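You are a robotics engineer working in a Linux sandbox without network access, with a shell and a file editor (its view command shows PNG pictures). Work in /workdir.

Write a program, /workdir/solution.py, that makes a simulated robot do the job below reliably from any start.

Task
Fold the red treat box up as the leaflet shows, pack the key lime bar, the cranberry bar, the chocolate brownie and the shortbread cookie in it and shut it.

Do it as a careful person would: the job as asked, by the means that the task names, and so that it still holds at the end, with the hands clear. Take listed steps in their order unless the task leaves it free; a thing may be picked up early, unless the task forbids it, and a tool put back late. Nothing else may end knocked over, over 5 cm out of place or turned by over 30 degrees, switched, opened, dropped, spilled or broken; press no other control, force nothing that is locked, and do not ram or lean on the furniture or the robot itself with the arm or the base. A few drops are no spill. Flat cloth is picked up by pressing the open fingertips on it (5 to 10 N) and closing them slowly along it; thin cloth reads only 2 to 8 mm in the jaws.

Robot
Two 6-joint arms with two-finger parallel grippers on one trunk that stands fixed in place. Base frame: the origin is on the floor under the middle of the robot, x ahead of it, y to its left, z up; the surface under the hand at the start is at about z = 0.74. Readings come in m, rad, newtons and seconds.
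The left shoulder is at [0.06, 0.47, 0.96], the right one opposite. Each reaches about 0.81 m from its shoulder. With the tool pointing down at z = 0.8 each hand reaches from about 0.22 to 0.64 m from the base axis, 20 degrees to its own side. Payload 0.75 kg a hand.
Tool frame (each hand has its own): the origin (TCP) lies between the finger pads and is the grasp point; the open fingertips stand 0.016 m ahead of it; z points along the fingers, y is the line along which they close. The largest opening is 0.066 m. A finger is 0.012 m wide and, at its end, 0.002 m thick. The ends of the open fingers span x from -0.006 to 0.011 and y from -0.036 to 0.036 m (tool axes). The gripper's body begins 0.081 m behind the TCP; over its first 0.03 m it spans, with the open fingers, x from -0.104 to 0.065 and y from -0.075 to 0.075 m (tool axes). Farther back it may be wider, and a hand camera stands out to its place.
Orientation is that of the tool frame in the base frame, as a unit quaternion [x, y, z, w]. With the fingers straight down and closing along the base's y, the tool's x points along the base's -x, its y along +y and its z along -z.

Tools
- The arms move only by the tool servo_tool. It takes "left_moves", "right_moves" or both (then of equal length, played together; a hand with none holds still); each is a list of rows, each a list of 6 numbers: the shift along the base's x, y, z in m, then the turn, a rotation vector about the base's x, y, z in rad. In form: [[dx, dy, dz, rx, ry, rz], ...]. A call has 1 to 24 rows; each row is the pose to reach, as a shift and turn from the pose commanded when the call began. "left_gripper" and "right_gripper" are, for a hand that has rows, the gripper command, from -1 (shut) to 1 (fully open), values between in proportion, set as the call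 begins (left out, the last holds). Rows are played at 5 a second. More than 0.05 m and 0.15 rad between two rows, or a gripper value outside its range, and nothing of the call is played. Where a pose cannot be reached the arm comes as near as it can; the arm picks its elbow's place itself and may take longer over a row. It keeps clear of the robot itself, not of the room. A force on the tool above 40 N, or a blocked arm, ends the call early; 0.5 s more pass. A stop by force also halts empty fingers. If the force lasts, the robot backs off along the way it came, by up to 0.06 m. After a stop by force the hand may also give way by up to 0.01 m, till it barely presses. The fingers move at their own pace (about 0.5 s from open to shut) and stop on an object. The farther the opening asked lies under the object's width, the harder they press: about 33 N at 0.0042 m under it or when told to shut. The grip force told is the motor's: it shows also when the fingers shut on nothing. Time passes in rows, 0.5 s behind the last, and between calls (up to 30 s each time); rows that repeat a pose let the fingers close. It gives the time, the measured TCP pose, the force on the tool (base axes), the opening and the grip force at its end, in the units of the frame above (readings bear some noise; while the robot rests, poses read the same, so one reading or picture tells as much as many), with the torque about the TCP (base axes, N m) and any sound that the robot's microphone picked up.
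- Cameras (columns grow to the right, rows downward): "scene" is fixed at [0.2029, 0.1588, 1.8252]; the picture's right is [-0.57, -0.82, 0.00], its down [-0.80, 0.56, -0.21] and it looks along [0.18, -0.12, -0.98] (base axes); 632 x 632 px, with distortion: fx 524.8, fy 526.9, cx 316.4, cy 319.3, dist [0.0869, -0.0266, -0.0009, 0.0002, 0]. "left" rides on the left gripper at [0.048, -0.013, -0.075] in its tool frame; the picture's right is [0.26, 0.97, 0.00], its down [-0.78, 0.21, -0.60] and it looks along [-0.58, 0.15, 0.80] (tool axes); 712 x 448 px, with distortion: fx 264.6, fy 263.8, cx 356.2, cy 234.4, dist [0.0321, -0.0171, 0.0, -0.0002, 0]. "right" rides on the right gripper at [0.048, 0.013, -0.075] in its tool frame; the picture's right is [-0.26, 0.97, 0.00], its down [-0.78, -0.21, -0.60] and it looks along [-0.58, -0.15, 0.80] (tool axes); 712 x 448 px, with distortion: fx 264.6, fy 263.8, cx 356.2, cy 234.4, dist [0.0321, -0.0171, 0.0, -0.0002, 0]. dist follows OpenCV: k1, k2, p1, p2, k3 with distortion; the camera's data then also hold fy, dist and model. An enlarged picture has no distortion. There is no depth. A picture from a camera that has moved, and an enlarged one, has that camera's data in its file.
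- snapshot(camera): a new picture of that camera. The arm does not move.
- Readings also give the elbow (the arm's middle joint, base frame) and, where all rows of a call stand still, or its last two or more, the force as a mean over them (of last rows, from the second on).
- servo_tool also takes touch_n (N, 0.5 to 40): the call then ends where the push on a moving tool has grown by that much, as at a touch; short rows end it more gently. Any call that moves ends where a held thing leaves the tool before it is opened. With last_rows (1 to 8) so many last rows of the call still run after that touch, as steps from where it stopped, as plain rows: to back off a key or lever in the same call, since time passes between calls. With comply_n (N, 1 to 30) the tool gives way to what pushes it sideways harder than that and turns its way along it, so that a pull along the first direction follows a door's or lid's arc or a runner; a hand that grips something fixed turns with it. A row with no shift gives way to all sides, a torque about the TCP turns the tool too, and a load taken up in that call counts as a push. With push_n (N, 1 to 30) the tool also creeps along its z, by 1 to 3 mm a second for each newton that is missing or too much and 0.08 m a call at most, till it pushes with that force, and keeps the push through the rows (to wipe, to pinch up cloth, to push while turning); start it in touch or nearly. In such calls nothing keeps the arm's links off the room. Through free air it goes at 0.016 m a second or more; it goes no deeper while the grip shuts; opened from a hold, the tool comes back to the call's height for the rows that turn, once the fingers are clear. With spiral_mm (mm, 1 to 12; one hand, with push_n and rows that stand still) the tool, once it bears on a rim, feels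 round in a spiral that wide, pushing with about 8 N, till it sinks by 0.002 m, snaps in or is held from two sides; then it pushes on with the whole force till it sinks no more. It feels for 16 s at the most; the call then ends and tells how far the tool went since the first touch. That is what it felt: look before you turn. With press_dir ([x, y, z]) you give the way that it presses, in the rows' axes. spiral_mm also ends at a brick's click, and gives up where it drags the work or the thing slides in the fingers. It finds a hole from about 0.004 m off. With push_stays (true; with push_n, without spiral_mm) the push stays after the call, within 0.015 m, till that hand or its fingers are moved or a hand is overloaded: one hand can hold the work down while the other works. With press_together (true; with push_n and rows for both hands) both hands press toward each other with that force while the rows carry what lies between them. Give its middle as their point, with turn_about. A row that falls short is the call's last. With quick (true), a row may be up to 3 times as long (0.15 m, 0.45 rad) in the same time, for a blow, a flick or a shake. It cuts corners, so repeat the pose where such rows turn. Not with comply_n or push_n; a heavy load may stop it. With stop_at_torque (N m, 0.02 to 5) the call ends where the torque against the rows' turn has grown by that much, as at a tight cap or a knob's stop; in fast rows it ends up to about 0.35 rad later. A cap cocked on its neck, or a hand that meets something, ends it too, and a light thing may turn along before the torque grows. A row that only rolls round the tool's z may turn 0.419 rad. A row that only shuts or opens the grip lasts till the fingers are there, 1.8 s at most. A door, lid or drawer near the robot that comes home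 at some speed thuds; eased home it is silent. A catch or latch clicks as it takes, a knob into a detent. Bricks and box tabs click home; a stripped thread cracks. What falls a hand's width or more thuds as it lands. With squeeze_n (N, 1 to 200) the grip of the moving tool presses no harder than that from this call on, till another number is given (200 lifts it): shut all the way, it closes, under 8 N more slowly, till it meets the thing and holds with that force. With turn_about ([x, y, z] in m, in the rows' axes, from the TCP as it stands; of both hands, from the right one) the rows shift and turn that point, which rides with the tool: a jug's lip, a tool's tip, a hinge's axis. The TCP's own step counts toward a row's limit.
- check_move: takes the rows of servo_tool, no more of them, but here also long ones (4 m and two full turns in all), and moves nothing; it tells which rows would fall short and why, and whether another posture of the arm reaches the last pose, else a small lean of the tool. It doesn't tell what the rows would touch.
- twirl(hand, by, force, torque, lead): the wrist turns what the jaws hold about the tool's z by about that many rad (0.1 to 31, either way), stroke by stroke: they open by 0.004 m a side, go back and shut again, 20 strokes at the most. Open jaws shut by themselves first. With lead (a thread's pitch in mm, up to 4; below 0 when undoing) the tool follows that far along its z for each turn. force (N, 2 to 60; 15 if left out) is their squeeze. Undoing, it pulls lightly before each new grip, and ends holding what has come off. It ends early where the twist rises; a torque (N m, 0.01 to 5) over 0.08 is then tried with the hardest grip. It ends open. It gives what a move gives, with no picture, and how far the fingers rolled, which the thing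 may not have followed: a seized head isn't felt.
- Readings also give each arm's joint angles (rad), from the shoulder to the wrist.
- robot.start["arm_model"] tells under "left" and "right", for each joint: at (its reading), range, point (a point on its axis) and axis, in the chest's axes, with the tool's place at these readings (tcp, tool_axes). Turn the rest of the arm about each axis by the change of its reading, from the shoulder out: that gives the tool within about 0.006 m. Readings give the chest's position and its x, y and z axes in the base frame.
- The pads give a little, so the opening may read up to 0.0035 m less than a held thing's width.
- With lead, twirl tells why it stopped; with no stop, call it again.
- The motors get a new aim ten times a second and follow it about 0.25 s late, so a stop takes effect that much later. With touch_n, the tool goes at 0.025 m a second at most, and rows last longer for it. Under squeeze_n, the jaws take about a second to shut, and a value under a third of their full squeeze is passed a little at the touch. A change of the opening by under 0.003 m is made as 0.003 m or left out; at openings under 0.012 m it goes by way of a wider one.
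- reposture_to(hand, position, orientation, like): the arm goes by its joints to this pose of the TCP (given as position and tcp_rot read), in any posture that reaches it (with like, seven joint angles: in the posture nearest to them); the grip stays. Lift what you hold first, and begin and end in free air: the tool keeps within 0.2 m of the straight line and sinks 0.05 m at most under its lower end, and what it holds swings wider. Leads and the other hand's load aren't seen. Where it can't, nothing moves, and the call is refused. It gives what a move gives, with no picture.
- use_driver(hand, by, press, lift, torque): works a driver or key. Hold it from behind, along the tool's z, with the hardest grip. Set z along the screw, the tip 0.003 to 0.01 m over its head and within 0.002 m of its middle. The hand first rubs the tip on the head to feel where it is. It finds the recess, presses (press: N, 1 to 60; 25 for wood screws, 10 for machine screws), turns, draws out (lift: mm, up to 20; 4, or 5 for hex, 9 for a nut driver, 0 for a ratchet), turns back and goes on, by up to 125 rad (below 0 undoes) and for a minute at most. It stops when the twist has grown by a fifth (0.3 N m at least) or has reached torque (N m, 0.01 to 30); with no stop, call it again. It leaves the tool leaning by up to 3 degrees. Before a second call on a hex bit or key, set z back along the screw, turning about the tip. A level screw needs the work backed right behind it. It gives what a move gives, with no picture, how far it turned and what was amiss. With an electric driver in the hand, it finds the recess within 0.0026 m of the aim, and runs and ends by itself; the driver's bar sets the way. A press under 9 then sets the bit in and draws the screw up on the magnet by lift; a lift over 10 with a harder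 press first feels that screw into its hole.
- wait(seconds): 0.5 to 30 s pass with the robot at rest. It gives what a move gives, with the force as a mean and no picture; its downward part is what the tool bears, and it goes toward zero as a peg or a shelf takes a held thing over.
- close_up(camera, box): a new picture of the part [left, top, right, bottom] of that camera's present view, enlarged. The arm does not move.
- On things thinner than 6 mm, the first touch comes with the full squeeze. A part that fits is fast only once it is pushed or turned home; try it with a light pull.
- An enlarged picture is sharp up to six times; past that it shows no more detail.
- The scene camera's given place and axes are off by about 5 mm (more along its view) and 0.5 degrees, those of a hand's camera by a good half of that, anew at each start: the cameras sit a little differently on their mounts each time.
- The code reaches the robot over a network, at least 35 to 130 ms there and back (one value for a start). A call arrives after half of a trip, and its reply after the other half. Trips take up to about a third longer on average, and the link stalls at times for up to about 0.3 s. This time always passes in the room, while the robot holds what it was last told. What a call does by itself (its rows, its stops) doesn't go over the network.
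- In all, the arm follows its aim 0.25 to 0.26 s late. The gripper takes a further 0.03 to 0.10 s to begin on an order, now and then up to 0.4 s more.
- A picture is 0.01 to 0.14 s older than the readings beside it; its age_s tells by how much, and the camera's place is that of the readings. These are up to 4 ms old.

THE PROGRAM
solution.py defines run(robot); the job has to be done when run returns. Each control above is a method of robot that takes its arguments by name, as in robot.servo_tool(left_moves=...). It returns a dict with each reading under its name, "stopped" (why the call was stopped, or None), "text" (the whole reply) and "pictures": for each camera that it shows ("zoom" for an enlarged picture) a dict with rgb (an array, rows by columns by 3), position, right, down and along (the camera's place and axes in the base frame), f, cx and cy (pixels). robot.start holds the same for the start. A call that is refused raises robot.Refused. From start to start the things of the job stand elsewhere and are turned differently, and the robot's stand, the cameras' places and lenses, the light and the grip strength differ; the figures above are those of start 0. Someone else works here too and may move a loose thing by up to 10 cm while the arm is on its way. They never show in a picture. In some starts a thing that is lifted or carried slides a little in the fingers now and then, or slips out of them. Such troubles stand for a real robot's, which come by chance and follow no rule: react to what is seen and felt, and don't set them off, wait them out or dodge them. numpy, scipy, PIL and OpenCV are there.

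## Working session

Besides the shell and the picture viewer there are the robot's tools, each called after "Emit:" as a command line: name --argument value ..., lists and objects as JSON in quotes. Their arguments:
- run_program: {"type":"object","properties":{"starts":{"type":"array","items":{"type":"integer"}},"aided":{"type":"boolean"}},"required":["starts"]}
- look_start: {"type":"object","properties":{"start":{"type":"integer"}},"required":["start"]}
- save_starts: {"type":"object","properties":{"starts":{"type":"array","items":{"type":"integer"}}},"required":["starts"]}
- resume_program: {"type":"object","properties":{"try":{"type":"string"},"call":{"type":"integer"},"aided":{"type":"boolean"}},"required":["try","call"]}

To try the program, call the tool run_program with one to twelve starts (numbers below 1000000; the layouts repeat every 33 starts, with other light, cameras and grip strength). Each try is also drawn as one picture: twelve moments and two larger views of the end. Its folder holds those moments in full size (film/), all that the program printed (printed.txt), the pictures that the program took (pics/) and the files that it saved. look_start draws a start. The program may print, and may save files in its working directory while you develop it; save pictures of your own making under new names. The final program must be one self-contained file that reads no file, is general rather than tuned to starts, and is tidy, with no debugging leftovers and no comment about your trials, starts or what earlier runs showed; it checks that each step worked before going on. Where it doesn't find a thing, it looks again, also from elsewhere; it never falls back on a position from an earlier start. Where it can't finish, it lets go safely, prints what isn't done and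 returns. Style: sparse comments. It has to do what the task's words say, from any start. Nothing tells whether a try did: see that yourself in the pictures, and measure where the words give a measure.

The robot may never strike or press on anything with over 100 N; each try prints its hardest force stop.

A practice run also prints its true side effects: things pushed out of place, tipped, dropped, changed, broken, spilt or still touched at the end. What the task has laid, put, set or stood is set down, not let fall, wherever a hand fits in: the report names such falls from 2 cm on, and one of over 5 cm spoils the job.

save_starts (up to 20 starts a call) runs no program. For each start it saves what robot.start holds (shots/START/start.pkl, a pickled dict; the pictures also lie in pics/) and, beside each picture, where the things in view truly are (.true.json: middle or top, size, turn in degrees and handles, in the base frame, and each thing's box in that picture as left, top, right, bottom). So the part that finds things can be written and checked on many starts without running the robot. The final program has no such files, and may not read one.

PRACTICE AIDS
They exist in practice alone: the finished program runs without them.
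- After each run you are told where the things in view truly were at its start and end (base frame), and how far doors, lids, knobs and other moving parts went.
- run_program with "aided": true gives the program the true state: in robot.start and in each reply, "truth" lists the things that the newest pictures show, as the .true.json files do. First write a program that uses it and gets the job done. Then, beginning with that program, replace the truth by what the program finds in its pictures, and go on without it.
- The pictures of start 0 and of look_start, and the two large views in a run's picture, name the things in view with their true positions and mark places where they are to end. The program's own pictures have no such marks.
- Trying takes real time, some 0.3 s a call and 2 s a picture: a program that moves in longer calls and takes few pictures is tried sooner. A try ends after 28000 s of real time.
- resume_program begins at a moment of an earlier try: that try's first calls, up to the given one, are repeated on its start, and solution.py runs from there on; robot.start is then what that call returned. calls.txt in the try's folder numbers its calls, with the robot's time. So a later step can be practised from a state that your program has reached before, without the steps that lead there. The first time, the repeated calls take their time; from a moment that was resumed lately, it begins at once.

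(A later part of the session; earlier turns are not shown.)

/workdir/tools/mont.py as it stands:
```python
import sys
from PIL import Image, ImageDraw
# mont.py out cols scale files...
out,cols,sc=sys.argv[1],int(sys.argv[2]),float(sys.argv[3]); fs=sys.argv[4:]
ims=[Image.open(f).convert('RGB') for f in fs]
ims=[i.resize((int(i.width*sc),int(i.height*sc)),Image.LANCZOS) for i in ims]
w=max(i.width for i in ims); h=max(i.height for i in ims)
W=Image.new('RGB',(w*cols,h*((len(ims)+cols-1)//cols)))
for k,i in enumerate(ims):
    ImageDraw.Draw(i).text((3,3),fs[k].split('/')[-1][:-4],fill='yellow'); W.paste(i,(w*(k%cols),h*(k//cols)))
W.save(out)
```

```bash
cd /workdir && cat lib/d_fold.py
```

```text
# ---------------------------------------------------------------- folding

# How a flap is folded: by which hand and with its camera on which side; where along the crease (mm) and with what
# slant it is prised and laid over; where the other hand pins the box; the angle to go to, and the one that stays.
Flap = namedtuple("Flap", "hand camera prise_at prise_lean span fold_at fold_lean pin_at over stays")
FLAPS = {"far side": Flap("left", (0, -1), -20, (0, 13), 0.059, -30, (15, 30), 50, 157, 90),
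         "near side": Flap("left", (0, -1), -10, (0, 8), 0.059, -25, (-15, 42), 50, 157, 90),
         "far wing": Flap("right", (0, 1), 235, (0, -12), 0.057, 240, (15, -30), 152, 160, 90),
         "near wing": Flap("right", (0, 1), 235, (0, -8), 0.057, 240, (-15, -42), 152, 160, 90),
         "flap": Flap("right", (1, 0), 0, (0, 0), 0.057, 0, (0, -25), 145, 116, 66)}
PRISED = 11


class Crease:
    """A crease of a panel that lies on the table, at one place along it."""

    def __init__(self, box, name, along, width=None):
        _, way, distance, outline = PANELS[name]
        self.name, self.out, self.width = name, box.R @ way, width or (outline @ way[:2]).max() - distance
        self.torque = 1.4 * np.ptp(outline @ abs(cross(way, UP))[:2])
        self.origin = box.p + self.out * distance + box.R @ abs(cross(way, UP)) * along / 1000 + UP * CARD

    def at(self, out, up):
        return self.origin + self.out * out + UP * up

    def turn(self, degrees):
        return rot(cross(self.out, UP) * np.radians(degrees))


def bulge(axes, outward, way, rise):
    """How far the finger on the outward side stands out that way from its tip, up to this height over it."""
    back, sense = np.linspace(0, 0.05, 26)[:, None], np.sign(axes[:, 1] @ outward)
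    corners = np.vstack([([x, y * sense, 0] + back * [wider, thicker * sense, -1]) @ axes.T
                         for x, wider in ((-0.0045, -0.39), (0.0045, 0.21)) for y, thicker in ((0, 0.07), (0.002, 0.41))])
    return (corners[corners[:, 2] < rise] @ way).max()


def on_inner_wall(front, top, inner, down):
    """Box y and z (mm) of the inner wall's face, this far down from its crease, and the way into that face."""
    a, b, c = np.cumsum([front, top, inner])
    return (np.array([-81.5 - 48.1 * cos(a) - 6.8 * cos(b) - down * cos(c) - 2 * sin(c),
                      1.5 + 48.1 * sin(a) + 6.8 * sin(b) + down * sin(c) - 2 * cos(c)]), np.array([sin(c), cos(c)]))


class Folding(Bench):
    """The moves that fold the box. Creases spring back, so each is bent well past the angle that is to stay."""

    def drag_box(self):
        """Slides the box to its place under both hands' fingertips."""
        box = self.box
        spots = {"left": touching(box.at(0, -25 if box.angles["front"] else -105, 2),
                                  self.tool(-15, 25 if box.angles["front"] else 15, (0, -1))),
                 "right": touching(box.at(0, 150, 2), self.tool(-15, -25, (0, 1)))}
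        if box.angles["back"]:
            del spots["right"]
        for hand, pose in spots.items():
            self.approach(hand, pose, 0, 0.07)
        self.press(9, **spots)
        turn, rows = rotvec(PLACE.R @ box.R.T), {}
        count = 2 + int((np.linalg.norm(PLACE.p - box.p) + 0.15 * np.linalg.norm(turn)) / 0.007)
        for hand, pose in spots.items():
            points = [box.p + (PLACE.p - box.p) * part + rot(turn * part) @ (pose.p - box.p)
                      for part in np.linspace(0, 1, count + 1)]
            rows[hand] = [Pose(b, pose.R, unit(b - a + UP * 1e-5) * 3.5 - UP * 9) for a, b in zip(points, points[1:])]
        self.body.move(**rows)
        self.box = PLACE.folded(box.angles)
        self.lift(*spots)

    def pin(self, hand, y, lean=40):
        """Pins the box to the table with shut fingers."""
        pose = touching(self.box.at(0, y, 1.5), self.tool(0, INWARD[hand] * lean, (0, -INWARD[hand])))
        self.approach(hand, pose, 0, 0.07)
        self.press(22, **{hand: pose})

    def pin_front(self, force):
        pose = Pose(self.box.at(0, -75, 52), self.tool(0, 45, (1, 0)))
        self.approach("left", pose, 0)
        self.press(force, left=pose)
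        return pose

    def prise(self, hand, crease, axes, span, tilt, weight):
        """Gives a flat flap a first set: one fingertip pins the card behind the crease, the other squeezes the
        flap's edge, and the hand tilts about the first. Tells whether the edge came along."""
        arm = self.body[hand]

        def astride(inner, degrees, opening, force=(0, 0, 0)):
            turn = crease.turn(degrees)
            return Pose(inner + turn @ crease.out * opening / 2, turn @ axes, force)

        start = astride(crease.at(crease.width - span, -0.0005), -2.5, span + 0.007)
        self.approach(hand, start, span + 0.007)
        self.press(weight - 1, **{hand: start})
        self.body.grip(hand, span - 0.014, weight * 0.55, 4)
        opening = arm.opening
        inner = arm.actual().p - crease.out * opening / 2
        inner[2] = TABLE + 0.002
        force = -crease.out * 3 - UP * weight
        self.body.move(**{hand: [(astride(inner, a, opening - 0.002, force), 0.006) for a in np.linspace(0, tilt, 4)]})
        self.body.wait(2)
        held = arm.opening > span - 0.012
        self.body.move(**{hand: [(astride(inner, a, opening - 0.001, -UP * 18), 0.008) for a in (tilt * 0.7, tilt * 0.4)]})
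        self.body.open(hand, span + 0.007)
        self.lift(hand)
        return held

    def hook(self, hand, crease, axes, gap):
        """Sets one open finger under a raised flap's edge. Gives the hand's pose for each angle of the flap."""
        upright = np.degrees(np.arctan2(-axes[2, 2], -axes[:, 2] @ crease.out))
        outer = axes[:, 1] * np.sign(axes[:, 1] @ crease.out) * 0.033

        def pose(angle, pull=0, squeeze=0, depth=0.009):
            radial, onward = crease.turn(angle) @ crease.out, crease.turn(angle) @ UP
            edge = crease.at(0, -CARD / 2) + radial * crease.width - onward * CARD / 2
            tip = edge - crease.turn(max(angle, upright)) @ crease.out * depth
            return touching(tip - outer, axes, onward * pull - radial * squeeze)

        start = pose(gap).shifted(crease.out * 0.011)
        self.approach(hand, start, 0.066, 0.07)
        self.body.move(**{hand: [start.shifted(UP * 0.015), (start, 0.005), (pose(gap, 0, 3), 0.004)]})
        return pose

    def overfold(self, hand, crease, axes, angle):
        """Lays a prised flap over to this angle, keeps it there till the crease has set, and lets it back."""
        arm, pose = self.body[hand], self.hook(hand, crease, axes, PRISED)
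        force = pull = crease.torque / (crease.width - 0.005)
        self.body.move(**{hand: [(pose(a, pull * min(a / 40, 1), np.interp(a, [40, 80], [4, 0])), 0.008)
                                 for a in np.linspace(18, angle - 6, 18)]})
        while force < 19:
            lag = (pose(angle).p - arm.actual().p) @ crease.turn(angle) @ UP + 0.0015
            if lag < 0.001:
                break
            force += min(lag * 700, 4)
            self.body.move(**{hand: [pose(angle - 3, force)]})
        self.body.wait(7)
        self.body.move(**{hand: [(pose(a, pull * max(a - 95, 0) / 70), 0.012)
                                 for a in np.linspace(angle, angle / 2, 8)[1:]]})
        self.lift(hand)

    def fold_ear(self, hand, side, end, now, angle):
        """Sweeps an ear in, pushing low down so that its side wall stays upright."""
        axes, opening = self.tool(min(side * (10 + 5 * end), 0), -end * 40, (0, end)), 0.044
        outward = axes[:, 1] * np.sign(axes[:, 1] @ self.box.way(side, 0))

        def pose(degrees, push=0):
            onward = self.box.way(-side * cos(degrees), -end * sin(degrees))
            spot = self.box.at(side * (87 - 42 * sin(degrees)), end * (78 + 42 * cos(degrees)), 14)
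            tip = spot - onward * (bulge(axes, outward, onward, 0.031) + CARD / 2)
            return Pose(tip - outward * opening / 2, axes, onward * push)

        start = pose(now - 10).shifted(outward * 0.008)
        self.approach(hand, start, opening, 0.07)
        self.body.move(**{hand: [start.shifted(UP * 0.015), (start, 0.008),
                                 *[(pose(a, 1.5), 0.009) for a in np.linspace(now, angle, 2 + int((angle - now) / 12))]]})
        self.body.wait(6)
        self.body.move(**{hand: [(pose(a), 0.012) for a in np.linspace(angle, 55, 8)[1:]]})
        self.lift(hand)

    def astride_front(self, spot, finger, lean, opening=66, force=(0, 0)):
        """The left hand's pose with its outer (-1) or its inner (1) fingertip at this box y and z."""
        y, z = np.array(spot) - finger * opening / 2 * np.array([cos(lean), sin(lean)])
        return Pose(self.box.at(0, y, z), self.tool(0, lean, (1, 0)), self.box.way(0, *force))

    def raise_front(self):
        """Stands the front wall up against the ears, and creases its top strip down over them."""
        def pushing(front, top, inner, down, push):
            spot, into = on_inner_wall(front, top, inner, down)
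            return self.astride_front(spot, -1, 30, force=into * push), 0.008

        pose = self.hook("left", Crease(self.box, "front", 0, 0.0998), self.tool(0, 30, (1, 0)), 5)
        self.body.move(left=[(pose(a, np.interp(a, [0, 20, 90], [0, 2.5, 3]), np.interp(a, [20, 50], [2, 0]),
                                   np.interp(a, [10, 40], [0.009, 0.014])), 0.012) for a in np.linspace(9, 90, 17)])
        self.body.move(left=[pushing(91, top, 3, down, push) for top, down, push in ((15, 26, 6), (35, 20, 9), (55, 18, 10))])
        self.body.move(left=[pushing(91, top, inner, 19, 11) for top, inner in ((75, 4), (95, 6), (97, 18))])
        self.body.wait(5)
        self.body.move(left=[pushing(front, top, 5, 24, 0) for front, top in ((88, 80), (75, 65), (55, 52), (45, 45))])
        self.lift("left", height=0.04)

    def roll_front(self):
        """One finger rolls the inner wall down over the ears while the other backs the front wall, till they pinch."""
        def pushing(front, top, inner, down, push):
            spot, into = on_inner_wall(front, top, inner, down)
            return self.astride_front(spot, 1, 5, force=into * push), 0.008

        start = pushing(42, 50, 5, 28, 0)[0]
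        self.approach("left", start, 0.066, 0.04)
        self.body.move(left=[start, *[pushing(*step) for step in (
            (65, 62, 5, 30, 2), (85, 70, 8, 32, 4), (91, 90, 10, 34, 6), (91, 94, 25, 37, 6), (91, 94, 38, 39, 6))]])
        for inner in (38, 50, 62):
            spot, into = on_inner_wall(90, 94, inner, 39)
            opening = spot[0] + 83
            rows = self.body.trace("left", [(self.astride_front(spot, 1, 5, opening, (0, into[1] * 5)), 0.006)])
            self.body.play({"left": rows}, {"left": opening / 1000}, slips=True)
        rows = self.body.trace("left", [(self.astride_front((-83, 13), -1, 5, 9), 0.002)])
        self.body.play({"left": rows}, {"left": 0}, slips=True, squeeze_n=200)
        self.body.wait(2)

    def seat_tabs(self):
        """Rocks the pinching hand, so that its inner finger draws the inner wall down till the tabs click."""
        for lean in (0, -5, -10, -14, 0, 12, 20, 10, 0, -6, -12, -17, 5, 22, 5, -8, -18):
            rows = self.body.trace("left", [(self.astride_front((-83, 13), -1, lean, 9, (0, -4)), 0.002)])
            self.body.play({"left": rows}, slips=True)
            if self.body.clicks >= 2 and lean < -10:
                break
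        self.body.move(left=[self.body["left"].goal().pressing((0, 0, 0))])
        self.body.open("left", 0.04)
        self.lift("left")

    def lift_lid(self):
        """Takes the lid by a wing and lifts it, so that the back wall's crease sets."""
        def pose(degrees, pull=0):
            spot = self.box.at(76, 81.5 + 135 * cos(degrees) - 22 * sin(degrees), 135 * sin(degrees) + 22 * cos(degrees))
            return Pose(spot, self.tool(-5, np.interp(degrees, [0, 60], [-18, -2]), (0, -1)),
                        self.box.way(0, -sin(degrees), cos(degrees)) * pull)

        self.approach("right", pose(0), 0.03, 0.06)
        self.body.move(right=[(pose(0), 0.012)])
        self.body.grip("right", 0, 10)
        self.body.move(right=[(pose(a, 2), 0.012) for a in np.linspace(5, 58, 11)])
        self.body.wait(3)
        self.body.move(right=[(pose(a), 0.015) for a in np.linspace(52, 32, 5)])
        self.body.open("right", 0.03)
        self.lift("right", height=0.09)
        self.rest("right")

    def behind_lid(self, back, lid, push=0, forward=0):
        """The pose of the right fingertips on the lid's outside."""
        both, out = back + lid, np.interp(back, [60, 85], [135, 100])
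        spot = self.box.at(0, 81.5 + 48 * cos(back) + out * cos(both) + 2 * sin(both),
                           1.5 + 48 * sin(back) + out * sin(both) - 2 * cos(both))
        into, axes = self.box.way(0, -sin(both), cos(both)), self.tool(0, -52, (0, 1))
        return Pose(spot - into * 0.0045 * abs(axes[:, 0] @ into), axes, into * push + self.box.way(0, -forward))

    def push_back_up(self, angle):
        """Pushes the back wall up to this angle from behind the lid."""
        now = min(self.box.angles["back"], 50)
        start = self.behind_lid(now - 10, 0)
        self.approach("right", start.shifted(self.box.way(0, 0.05)), 0, 0.06)
        self.body.move(right=[start.shifted(self.box.way(0, 0.05)), start,
                              *[(self.behind_lid(a, 5, 1.5), 0.018) for a in np.linspace(now - 3, angle, 11)]])

    def raise_back(self):
        self.push_back_up(93)
        self.body.wait(5)
        self.body.move(right=[*[(self.behind_lid(a, 0), 0.025) for a in np.linspace(85, 40, 6)],
                              self.behind_lid(40, 0).shifted(self.box.way(0, 0.06))])

    def on_flap(self, gape, flap, push=0, close=0, lean=None):
        """The left hand's pose astride the lid's front corner, one fingertip on the flap and one on the lid, with
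        the lid this far from shut; push is toward the hinge."""
        along, shut = np.array([cos(gape), -sin(gape)]), np.array([-sin(gape), -cos(gape)])
        spot = [81, 49.5] - along * (153.2 + 19 * cos(flap) + 2 * sin(flap)) + shut * (19 * sin(flap) - 2 * cos(flap))
        return self.astride_front(spot, -1, lean or 55 - gape, 25, along * push + shut * close)

    def swing_lid(self):
        """Brings the lid forward, while the other hand pins the front wall."""
        pin = self.pin_front(14)
        self.push_back_up(91)
        self.body.move(right=[(self.behind_lid(91, a, 2.5, 1), 0.014) for a in (18, 30, 42, 54)])
        self.body.move(left=[pin, pin.shifted(self.box.way(0, -0.04, 0.035))])

    def tuck_flap(self):
        """One hand backs the box while the other bends the flap in and lowers it behind the front wall."""
        first = self.on_flap(37, 65, lean=45)
        self.body.move({"left": 0.025}, left=[
            first.shifted(self.box.way(0, -0.045, 0.025)), first.shifted(self.box.way(0, -0.006, 0.012)),
            (first, 0.005), (self.on_flap(33, 70, 1, 1.2, 45), 0.005)])
        stop = Pose(self.box.at(0, 84.5, 41), self.body["right"].goal().R)
        self.body.move(right=[self.behind_lid(88, 35), stop.shifted(self.box.way(0, 0.023, 0.05)),
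                              stop.shifted(self.box.way(0, 0.015)), (stop.shifted(self.box.way(0, 0.003)), 0.004)])
        self.body.move(left=[(self.on_flap(32, 70, 1, 1.2), 0.005)])
        steps = np.repeat([(31, 80, 4), (28, 92, 6), (24, 102, 8), (20, 106, 8), (16, 106, 8), (13, 106, 8),
                           (10, 106, 8), (10, 106, 8), (10, 100, 4), (10, 96, 0), (10, 90, 0)], 2, 0)
        self.body.move(left=[(self.on_flap(gape, flap, push, 0.8), 0.1) for gape, flap, push in steps],
                       right=[(stop.pressing(self.box.way(0, -push * cos(gape))), 0.1) for gape, _, push in steps])
        self.body.move(left=[(self.astride_front((-57, 74), 1, lean, 25, (0, -1.5)), 0.008) for lean in (40, 0)])
        self.press_lid()
        self.body.move(right=[stop.shifted(self.box.way(0, 0.03, 0.01))])
        self.lift("left")
        self.body.move(right=[stop.shifted(self.box.way(0, 0.08, 0.08))])

    def press_lid(self):
        """Presses the lid flush: one fingertip is on it, and the other lands on the front wall."""
        for force in (3, 6, 9, 13):
            self.body.move(left=[(self.astride_front((-77, 51), -1, 0, 25, (0, -force)), 0.005)])
            if self.box.local(self.body["left"].actual().p)[2] < 52.5:
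                break
        self.body.wait(5)
```

```bash
cd /workdir && cat lib/e_pack.py lib/f_job.py lib/dev.py exp/full.py
```

```text
# ---------------------------------------------------------------- handling the treats

BITE, SQUEEZE = 0.0045, 4
# The room that the hands need around the box while they fold it (mm).
ROOM = [(s * x, y) for x, y in ((60, -230), (170, -140), (170, 290), (60, 370)) for s in (1, -1)]
LOOKOUTS = [(0.24, 0.4, 0.98), (0.42, 0.38, 0.95), (0.3, 0.2, 1.0), (0.44, 0.22, 0.98)]
# The outermost corners of the hand, from its fingertips.
HAND = np.array([[-0.114, 0.023, -0.108], [-0.114, -0.023, -0.108], [0, 0.076, -0.087], [0, -0.076, -0.087],
                 [0.06, 0, -0.088]])


def heading(v):
    return np.arctan2(v[1], v[0])


def depth_in(hull, point):
    return cv2.pointPolygonTest(hull, (float(point[0]), float(point[1])), True)


class Packing(Bench):
    """Finding, moving and packing the treats."""

    def nearer_hand(self, p):
        return "left" if p[1] > -0.03 else "right"

    def search(self, names):
        """Finds these treats, from one lookout after another."""
        best, views = dict.fromkeys(names, (0.12, None)), []
        first = self.nearer_hand(self.treats[names[0]].p) if names[0] in self.treats else "left"
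        for pair in (LOOKOUTS[:2], LOOKOUTS[2:]):
            for hand in (first, OTHER[first]):
                for spot in pair:
                    if min(score for score, _ in best.values()) < 0.4:
                        p = np.array(spot) * [1, INWARD[hand], 1]
                        self.approach(hand, Pose(p, leaning(self.body[hand], p, 0)), 0, 0)
                        views.append(self.view(hand))
                        for name in names:
                            treat, score = find_treat(views[-1], name, self.box)
                            best[name] = max(best[name], (score, treat), key=lambda pair: pair[0])
                self.rest(hand)
        for name, (score, treat) in best.items():
            if treat is None:
                treat, score = find_treat(self.view("scene"), name, self.box)
                if score < 0.12:
                    raise Trouble(f"the {name} was not found")
            self.treats[name] = treat
        for view in views:
            self.chart(view)

    def grasp(self, treat, turn, lean, cant):
        """The pose that takes the treat across, turned and slanted along it and across it (degrees)."""
        along, across = rot(UP * (treat.yaw + np.radians(turn))).T[:2]
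        R = frame(along * np.tan(np.radians(lean)) + across * np.tan(np.radians(cant)) - UP, across)
        return touching(treat.p + UP * (BITE + 0.02 * abs(sin(cant)) - 0.002 * abs(sin(lean))) + R[:, 2] * [0.005, 0.005, 0], R)

    def path(self, start, goal):
        """The places that a treat is carried through: low, but clear of the other treats and of the box."""
        points, cloud = np.linspace(start, goal, 4 + int(np.linalg.norm(goal - start) / 0.025)), self.box.cloud()
        gaps = np.linalg.norm(points[:, None, :2] - cloud[:, :2], axis=2)
        points[:, 2] = np.maximum((cloud[:, 2] + 0.014 - np.maximum(gaps - 0.055, 0) * 1.5).max(1), TABLE + 0.026)
        return np.vstack([points, goal])

    def route(self, treat, grasp, path, turn):
        """The hand's poses along the path, turning the treat by this much on the way."""
        turns = [rot(UP * turn * part) for part in np.append(np.linspace(0, 1, len(path) - 1), 1)]
        return [Pose(p + R @ (grasp.p - treat.p), R @ grasp.R) for p, R in zip(path, turns)]

    def plan(self, hand, treat, goal, way, leans, cants=(0,)):
        """The best way to take the treat and bring it to the goal with its length along way: the grasp's angles and
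        the turn. None if there is none."""
        arm, path, options = self.body[hand], self.path(treat.p, goal), []
        step = 30 if treat.round else 90 if treat.length == treat.width else 180
        for angles in product(range(0, 360, step), leans, cants):
            pose = self.grasp(treat, *angles)
            q = arm.solve(pose)
            if (q is None or q[1] > arm.range[1, 1] - 0.08 or arm.solve(pose.shifted(UP * 0.08)) is None
                    or (pose.p + HAND @ pose.R.T)[:, 2].min() < TABLE + 0.03):
                continue
            short = (heading(way) - treat.yaw - np.radians(angles[0]) + np.pi) % (2 * np.pi) - np.pi
            for turn in (short, short - np.copysign(2 * np.pi, short)):
                poses = [pose.shifted(UP * 0.08), pose, *self.route(treat, pose, path, turn)]
                # What stands at the back of the table leans away.
                corners = np.vstack([pose.p + HAND @ pose.R.T for pose in poses])
                corners[:, 0] = np.maximum(corners[:, 0] - 0.5 * (corners[:, 2] - TABLE), 0.36)
                risk = max(0.02 - self.margins(corners).min(), 0)
                options.append((abs(angles[1]) / 10 + abs(angles[2]) / 4 + abs(turn) * 0.3 + risk * 100, angles, turn, poses))
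        for _, angles, turn, poses in sorted(options, key=lambda option: option[0]):
            try:
                rows = self.body.trace(hand, poses[1:], (arm.solve(poses[0]), np.zeros(3)))
            except Trouble:
                continue
            if rows[-1][0][1] < arm.range[1, 1] - 0.13:
                return angles, turn
        return None

    def move_treat(self, hand, name, goal, way, angles, turn):
        """Takes a treat as planned, once a close look shows it there, and sets it down at the goal."""
        arm, treat = self.body[hand], self.treats[name]
        grasp = self.grasp(treat, *angles)
        self.approach(hand, grasp, 0.066, 0.08)
        period = np.pi / 2 if treat.length == treat.width else np.pi
        for slack, height in ((0.03, 0.024), (0.008, 0)):
            seen, score = find_treat(self.view(hand), name, self.box, treat.p, z=treat.p[2])
            if score < 0.15:
                del self.treats[name]
                raise Trouble(f"the {name} is no longer there")
            twist = 0 if treat.round else (seen.yaw - treat.yaw + period / 2) % period - period / 2
            moved = np.linalg.norm(seen.p - treat.p) > slack or abs(twist) > slack * 20
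            seen.yaw, turn = treat.yaw + twist, turn - twist
            treat = self.treats[name] = seen
            if moved:
                raise Trouble(f"the {name} has been moved")
            grasp = self.grasp(treat, *angles)
            self.body.move(**{hand: [(grasp.shifted(UP * 0.024), 0.02), (grasp.shifted(UP * height), 0.006)]})
        poses = self.route(treat, grasp, self.path(treat.p, goal), turn)
        rows = self.body.trace(hand, [(poses[0], 0.012), *poses[1:-1], (poses[-1].shifted(UP * 0.012), 0.015), (poses[-1], 0.004)])
        self.body.grip(hand, 0, SQUEEZE, 12)
        del self.treats[name]
        try:
            if not treat.width - 0.008 < arm.opening < treat.width + 0.007:
                raise Trouble(f"the {name} is not in the fingers")
            self.body.play({hand: rows})
        except Trouble:
            self.put_down(hand)
            raise
        self.treats[name] = Treat(name, goal, heading(way))
        self.body.open(hand, treat.width + 0.009)
        self.body.move(**{hand: [(poses[-1].shifted(UP * 0.024), 0.008),
                                 *[pose.shifted(UP * 0.02) for pose in poses[-2::-1] if pose.p[2] > TABLE + 0.045]]})

    def put_down(self, hand):
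        """After a mishap: sets down what may still be in the fingers, and raises the hand over the box."""
        arm = self.body[hand]
        here = arm.actual()
        if arm.opening > 0.03:
            self.body.move(**{hand: [(Pose([*here.p[:2], TABLE + CARD + BITE], here.R), 0.008)]})
        self.body.open(hand, 0.06)
        self.body.move(**{hand: [Pose([*here.p[:2], max(here.p[2], self.box.cloud()[:, 2].max()) + 0.03], here.R)]})

    def room(self):
        """The part of the table that the box and the hands will need."""
        between = Box((self.box.p + PLACE.p) / 2, rot(rotvec(PLACE.R @ self.box.R.T) / 2) @ self.box.R, self.box.angles)
        points = np.vstack([[PLACE.at(*corner) for corner in ROOM], *self.box.slabs(), *between.slabs()])
        return cv2.convexHull(points[:, :2].astype(np.float32))

    def free_spot(self, hand, name, room):
        """A place on the table within the hand's easy reach, clear of the room and of the other treats."""
        spots = np.array([(x, y, TABLE) for x in MAP_X[::2] if 0.32 < x < 0.6 for y in MAP_Y[::2]])
        spots = spots[abs(np.linalg.norm((spots - self.body[hand].shoulder)[:, :2], axis=1) - 0.41) < 0.14]
        clear = np.min([self.margins(spots) - 0.04, [-depth_in(room, p) - 0.036 for p in spots],
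                        *[np.linalg.norm(spots - other.p, axis=1) - 0.08
                          for other in self.treats.values() if other.name != name]], 0)
        return spots[np.argmax(np.minimum(clear, 0.012) - 0.03 * np.linalg.norm(spots - self.treats[name].p, axis=1))]

    def park(self, name, room):
        """Moves a treat to a free place from where it is easily taken."""
        if name not in self.treats:
            self.search([name])
        treat = self.treats[name]
        hand = self.nearer_hand(treat.p)
        goal = self.free_spot(hand, name, room)
        way = goal - self.body[hand].shoulder
        plan = self.plan(hand, treat, goal, way, (0, 10, 20, 30, 40, 45), (0, 10, -10))
        if plan is None:
            raise Trouble(f"the {name} is out of reach")
        self.move_treat(hand, name, goal, way, *plan)

    def stow(self, name):
        """Puts a treat in its place in the box; one that lies awkwardly is first brought nearer."""
        if name not in self.treats:
            self.search([name])
        treat = self.treats[name]
        hand = self.nearer_hand(treat.p)
        goal, way = self.box.at(*TREATS[name][3], CARD * 1000), self.box.way(0, INWARD[hand])
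        plan = self.plan(hand, treat, goal, way, (0, 8, 15, 22))
        if plan is None:
            corners = np.vstack(self.box.slabs())[:, :2].astype(np.float32)
            self.park(name, cv2.convexHull(np.vstack([corners + [[0, 0.03]], corners]).astype(np.float32)))
        else:
            self.move_treat(hand, name, goal, way, *plan)

    def inside(self, name):
        """Whether a treat is known to lie within the box's walls."""
        return name in self.treats and bool(np.all(abs(self.box.local(self.treats[name].p)[:2]) < [72, 66]))


# ---------------------------------------------------------------- the job

class Job(Folding, Packing):
    """The steps of the job, each repeated till it is seen or felt to have worked."""

    def get_ready(self):
        for _ in range(3):
            self.survey()
            if all(self.calibrate(hand) for hand in HANDS):
                break
        else:
            raise Trouble("the arms could not be calibrated")
        self.stand_back()
        self.locate()
        self.search(list(TREATS))
        self.make_room()

    def make_room(self):
        """Moves the treats out of the way, and the box to where both hands can work on it."""
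        def in_the_way(name):
            room = self.room()
            return name not in self.treats or any(depth_in(room, point) > 0 for point in self.treats[name].outline())

        def placed(shift, turn):
            return np.linalg.norm(self.box.p - PLACE.p) < shift and abs(self.box.yaw - PLACE.yaw) < turn

        for name in TREATS:
            if in_the_way(name) and not self.inside(name):
                self.attempt(f"move the {name} aside", lambda _: self.park(name, self.room()),
                             lambda: not in_the_way(name), 5)
        if not placed(0.012, 0.05):
            self.attempt("slide the box into place", lambda _: self.drag_box(),
                         lambda: self.locate() or placed(0.015, 0.07))

    def step(self, what, action, done, tries=4):
        """A step on the box, which is brought back first if it has been shifted far."""
        def act(count):
            if np.linalg.norm(self.box.p - PLACE.p) > 0.035 or abs(self.box.yaw - PLACE.yaw) > 0.17:
                self.make_room()
            action(count)

        self.attempt(what, act, lambda: self.locate() or done(), tries)

    def prise_up(self, name, hand, along, axes, span, tilt, width=None):
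        def action(count):
            held = self.prise(hand, Crease(self.box, name, along, width), self.tool(*axes), span, tilt, 22 + min(count * 1.5, 3))
            self.box.angles[name] = PRISED * held

        self.box.angles[name] = 0
        self.step(f"prise up the {name}", action, lambda: self.box.angles[name], 5)

    def fold_flaps(self, *names):
        def prise(name, flap):
            self.prise_up(name, flap.hand, flap.prise_at, (*flap.prise_lean, flap.camera), flap.span, 24)

        def fold(name, flap):
            if self.box.angles[name] < PRISED:
                prise(name, flap)
            self.pin(OTHER[flap.hand], flap.pin_at)
            self.overfold(flap.hand, Crease(self.box, name, flap.fold_at), self.tool(*flap.fold_lean, flap.camera), flap.over)
            self.box.angles |= {name: flap.stays} | {ear: -30 for ear in NAMES if PANELS[ear][0] == name}

        for name in names:
            prise(name, FLAPS[name])
        for name in names:
            self.step(f"fold the {name} up", lambda _: fold(name, FLAPS[name]),
                      lambda: self.stands(name, FLAPS[name].stays, 20))

    def fold_sides(self):
        self.fold_flaps("far side", "near side")

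    def fold_ears(self):
        for hand, end, pin_at, over, stays in (("left", -1, 50, 138, 81), ("right", 1, -108, 158, 93)):
            ears = {f"{SIDES[side]} {'front' if end < 0 else 'back'} ear": side for side in (-1, 1)}

            def action(_):
                self.pin(OTHER[hand], pin_at)
                for name, side in ears.items():
                    if self.box.angles[name] < stays:
                        self.fold_ear(hand, side, end, self.box.angles[name] - 5, over)
                        self.box.angles[name] = stays

            self.step("fold the ears in", action, lambda: all([self.stands(name, stays, 45, -45) for name in ears]))

    def fold_front(self):
        def stand_up(count):
            if count or not self.box.angles["inner"]:
                self.prise_up("inner", "left", 0, (8, 0, (1, 0)), 0.048, 30, 0.0449)
            self.pin("right", 62, 42)
            self.raise_front()
            self.box.angles |= {"front": 45, "top": 44, "inner": 26}

        def lock(_):
            self.pin("right", 62, 42)
            self.roll_front()
            self.seat_tabs()
            if self.body.clicks:
                self.box.angles |= {name: 90 for name in NAMES if "front" in name} | {"top": 82, "inner": 98}

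        self.step("stand the front wall up", stand_up, lambda: self.stands("front", 45, 22))
        self.body.clicks = 0
        self.step("lock the front wall's tabs", lock, lambda: self.body.clicks and self.stands("front", 90, 15))

    def fold_lid(self):
        self.fold_flaps("far wing", "near wing")
        self.fold_flaps("flap")

    def fold_back(self):
        def action(_):
            self.pin_front(18)
            if self.box.angles["back"] < 20:
                self.lift_lid()
                self.box.angles["back"] = 28
            self.raise_back()
            self.box.angles["back"] = 48

        self.step("stand the back wall up", action, lambda: self.stands("back", 48, 9))

    def pack(self):
        for name in TREATS:
            self.attempt(f"pack the {name}", lambda _: self.stow(name), lambda: self.locate() or self.inside(name), 7)

    def shut(self):
        def action(_):
            self.swing_lid()
            self.tuck_flap()
            self.box.angles |= {"back": 90, "lid": 90, "flap": 90}

        self.step("shut the lid", action, lambda: self.stands("lid", 90, 7))


def run(robot):
    job = Job(robot)
    steps = [("make ready", job.get_ready), ("fold the sides", job.fold_sides), ("fold the ears", job.fold_ears),
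             ("fold the front wall", job.fold_front), ("fold the lid's wings and flap", job.fold_lid),
             ("fold the back wall", job.fold_back), ("pack the treats", job.pack), ("shut the box", job.shut)]
    for i, (_, step) in enumerate(steps):
        try:
            step()
        except Trouble as trouble:
            job.stand_back()
            print(f"Stopped: {trouble}. Not done: {', '.join(what for what, _ in steps[i:])}.")
            return
    print("The box is folded, packed and shut.")


# ---- dev only
import pickle, sys, os, time, traceback
np.set_printoptions(precision=4, suppress=True, linewidth=200)
LOG = []; VIEWS = []; J = []
TRUE = {'near side':'right side','far side':'left side','near front ear':'right front ear','far front ear':'left front ear','near back ear':'right back ear','far back ear':'left back ear','front':'front wall','top':'wall top','inner':'inner wall','back':'back wall','lid':'lid','flap':'lid flap','near wing':'right lid wing','far wing':'left lid wing'}
def sh(n): return ''.join(w[0] for w in n.split()) if ' ' in n else n
def out(*a):
    with open('dev.txt', 'a') as f: _print(*a, file=f)
_print = print
def print(*a): _print(*a); out('   !!', *a)
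class Spy:
    def __init__(s, robot):
        s.robot = robot; s.start = robot.start; s.Refused = robot.Refused; s.n = 0; s.off = np.zeros(3); s.dyaw = 0; s.truth = {}; s.clock = robot.start.get('clock', 0); s.note(robot.start)
    def note(s, r):
        s.clock = r.get('clock', s.clock)
        for t in r.get('truth') or []: s.truth[t['name']] = dict(t, n=s.n)
    def __getattr__(s, name):
        def call(**kw):
            try: r = getattr(s.robot, name)(**kw)
            except s.Refused as e: out('   refused', name, str(e)[:150]); raise
            s.n += 1; s.note(r)
            if r.get('heard') or r.get('stopped'): out(f'   c{s.n} t{s.clock:.0f}', r.get('heard') or '', r.get('stopped') or '')
            LOG.append((name, kw, {k: v for k, v in r.items() if k != 'pictures'})); return r
        return call
def save(): pickle.dump(LOG, open('log.pkl', 'wb')); pickle.dump(VIEWS, open('views.pkl', 'wb'))
def pack_(v):
    if isinstance(v, Box): return ('Box', v.p, v.R, dict(v.angles))
    if isinstance(v, Treat): return ('Treat', v.name, v.p, v.yaw)
    return v
def checkpoint(j, name):
    spy = j.body.robot
    pickle.dump(dict(box=pack_(j.box), treats=[pack_(t) for t in j.treats.values()], arms={h: a.__dict__ for h, a in j.body.arms.items()}, n=spy.n, off=spy.off, dyaw=spy.dyaw, clicks=j.body.clicks, table=j.table), open(f'ck_{name}.pkl', 'wb')); out(f'[ck {name}: call {spy.n}]')
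def restore(robot, run, name):
    d = pickle.load(open(f'/workdir/runs/{run}/ck_{name}.pkl', 'rb')); spy = Spy(robot); spy.n, spy.off, spy.dyaw = d['n'], d['off'], d['dyaw']
    j = Job.__new__(Job); j.box = Box(*d['box'][1:]); j.treats = {t[1]: Treat(*t[1:]) for t in d['treats']}; j.views = []; j.table = d['table']
    j.body = b = Body.__new__(Body); b.robot = spy; b.arms = {}; b.reply = robot.start; b.clicks = d['clicks']
    for h, v in d['arms'].items(): a = b.arms[h] = Arm.__new__(Arm); a.__dict__.update(v)
    J[:] = [j]; return j
def ang(j, n, age=2):
    spy = j.body.robot; t = spy.truth.get('red treat box ' + TRUE[n]); return t['now'] if t and t['n'] > spy.n - age else np.nan
def tr(j, age=2):
    spy = j.body.robot; o = ' '.join(f"{sh(n)}={ang(j,n,age):.0f}" for n in TRUE if abs(ang(j,n,age)) > 1.5); t = spy.truth.get('red treat box')
    if t and t['n'] > spy.n - age:
        e = j.box.local(np.array(t['centre']) + spy.off); o += f" err({e[0]:.0f},{e[1]:.0f},{(t['yaw'] + spy.dyaw - np.degrees(j.box.yaw) + 180) % 360 - 180:.1f})" + (f" tilt{t['tilt']}" if t['tilt'] else '')
    return o
def loc(j, h, f=0): a = j.body[h].actual(); return j.box.local(a.p + f*a.R[:,1]*j.body[h].opening/2).round(0)
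def zm(j, x=0, y=0, size=0.33, z=0):
    sc = J[1] if len(J) > 1 else J.append(View(j.body.look('scene'))) or J[1]
    P = j.box.at(x, y, z); c = sc.project(P); w = sc.picture['f'] * size / 2 / np.linalg.norm(P - sc.p)
    return j.view('scene', np.clip([c[0]-w, c[1]-w, c[0]+w, c[1]+w], 0, 631))
def say(j, tag, h, look=True):
    a = j.body[h]
    if look: zm(j, 0, 40, 0.45, 30)
    out('    ', tag, f'w{a.opening*1000:.1f}', loc(j,h), 'e', ((a.actual().p-a.goal().p)@j.box.R*1000).round(0), 'F', (a.felt@j.box.R).round(0), tr(j, 1))
def hook_(cls, name, after):
    f = getattr(cls, name)
    def g(s, *a, **k): r = f(s, *a, **k); after(s, r, *a, **k); return r
    setattr(cls, name, g)
def stamp(j): return f'c{j.body.robot.n} t{j.body.robot.clock:.0f}'
def _view(j, v, camera, part=None):
    spy = j.body.robot; VIEWS.append(dict(n=spy.n, camera=camera, p=v.p.copy(), R=v.R.copy(), lens={k: x for k, x in v.picture.items() if k != 'rgb'}, box=pack_(j.box), who=sys._getframe(2).f_code.co_name, truth={k: t for k, t in spy.truth.items() if t['n'] >= spy.n}, off=spy.off))
def _locate(j, r):
    spy = j.body.robot; t = spy.truth.get('red treat box')
    if t and not spy.off.any(): spy.off = j.box.p - t['centre']; spy.dyaw = np.degrees(j.box.yaw) - t['yaw']; out('  offset', spy.off)
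    d = PLACE.local(j.box.p); out('  ', stamp(j), f'box({d[0]:.0f},{d[1]:.0f},{np.degrees(j.box.yaw)-180:.1f}) mm{mismatch(j.views, j.box):.3f}', tr(j))
hook_(Bench, 'view', _view); hook_(Bench, 'locate', _locate)
hook_(Bench, 'survey', lambda j, r: out(stamp(j), 'survey', j.box.p, np.degrees(j.box.yaw).round(1)))
hook_(Bench, 'calibrate', lambda j, r, h: out(stamp(j), 'calibrate', h, r, CAL[0].round(1), np.degrees(j.body[h].offsets).round(1), (j.body[h].shift * 1000).round(0)))
CAL = [np.zeros(0)]; hook_(Arm, 'calibrate', lambda a, r, s: CAL.__setitem__(0, r))
_gauge = gauge
def gauge(views, box, name, low, high):
    r = _gauge(views, box, name, low, high); out('    gauge', sh(name), r); return r
_find = find_treat
def find_treat(view, name, box, *a, **k):
    t, s = _find(view, name, box, *a, **k); spy = J[0].body.robot; T = spy.truth.get(name); per = 90 if 'brow' in name else 180
    e = f" err{((t.p - T['centre'] - spy.off)[:2] * 1000).round(0)} {0 if t.round else (np.degrees(t.yaw) - T['yaw'] + per/2) % per - per/2:.0f}" if T and T['n'] >= spy.n else ''
    if s > 0.1 or e or a: out(f'    c{spy.n} see', name[:3], f'{s:.2f}', t.p[:2].round(3), e)
    return t, s
hook_(Folding, 'prise', lambda j, r, h, c, *a: out('    prise', c.name, r))
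hook_(Packing, 'plan', lambda j, r, h, t, goal, *a: out('    plan', h, t.name[:3], t.p[:2].round(3), '->', goal[:2].round(3), r and (r[0], round(np.degrees(r[1])))))
hook_(Body, 'grip', lambda b, r, h, o, f, *a: out(f'    c{b.robot.n} grip w{b[h].opening*1000:.1f} g{b.reply[h + "_grip_force"]}'))
_attempt = Bench.attempt; NCK = [0]
def attempt(j, what, *a, **k):
    checkpoint(j, str(j.body.robot.n)); out(stamp(j), what.upper()); _attempt(j, what, *a, **k)
Bench.attempt = attempt
_stand = Bench.stand_back
STAGES = ('get_ready', 'fold_sides', 'fold_ears', 'fold_front', 'fold_lid', 'fold_back', 'pack', 'shut')
def stages(j, first='get_ready', last='shut'):
    try:
        for s in STAGES[STAGES.index(first):STAGES.index(last) + 1]:
            if s != first: checkpoint(j, s)
            getattr(j, s)()
        _print('DONE', last, stamp(j))
    except Trouble as e: print('STOPPED', s, e); j.stand_back()
    except Exception: print(traceback.format_exc()[-600:])
    finally: save()
def fresh(robot):
    j = Job(Spy(robot)); J[:] = [j]; return j
def run(robot): stages(fresh(robot))
```

```bash
cd /workdir && python3 tools/mont.py view/m.png 2 0.8 shots/12/pics/000_right.png runs/050_start12/pics/{030,069,095}_left.png; ls tools exp
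```

```text
exp:
e1.py
e10.py
e11.py
e12.py
e13.py
e14.py
e15.py
e16.py
e17.py
e18.py
e19.py
e2.py
e20.py
e21.py
e22.py
e23.py
e24.py
e25.py
e26.py
e27.py
e28.py
e29.py
e3.py
e30.py
e31.py
e32.py
e4.py
e5.py
e6.py
e7.py
e8.py
e9.py
full.py
none.py

tools:
cmdest.py
ctl.py
ctl2.py
ctl3.py
dry.py
dry2.py
dry3.py
fing.py
fit0.py
kin0.py
kin1.py
mont.py
ortho0.py
ortho1.py
ortho2.py
replay.py
smoke.py
summ.py
t_scene.py
t_treat.py
tcol.py
tips.py
```

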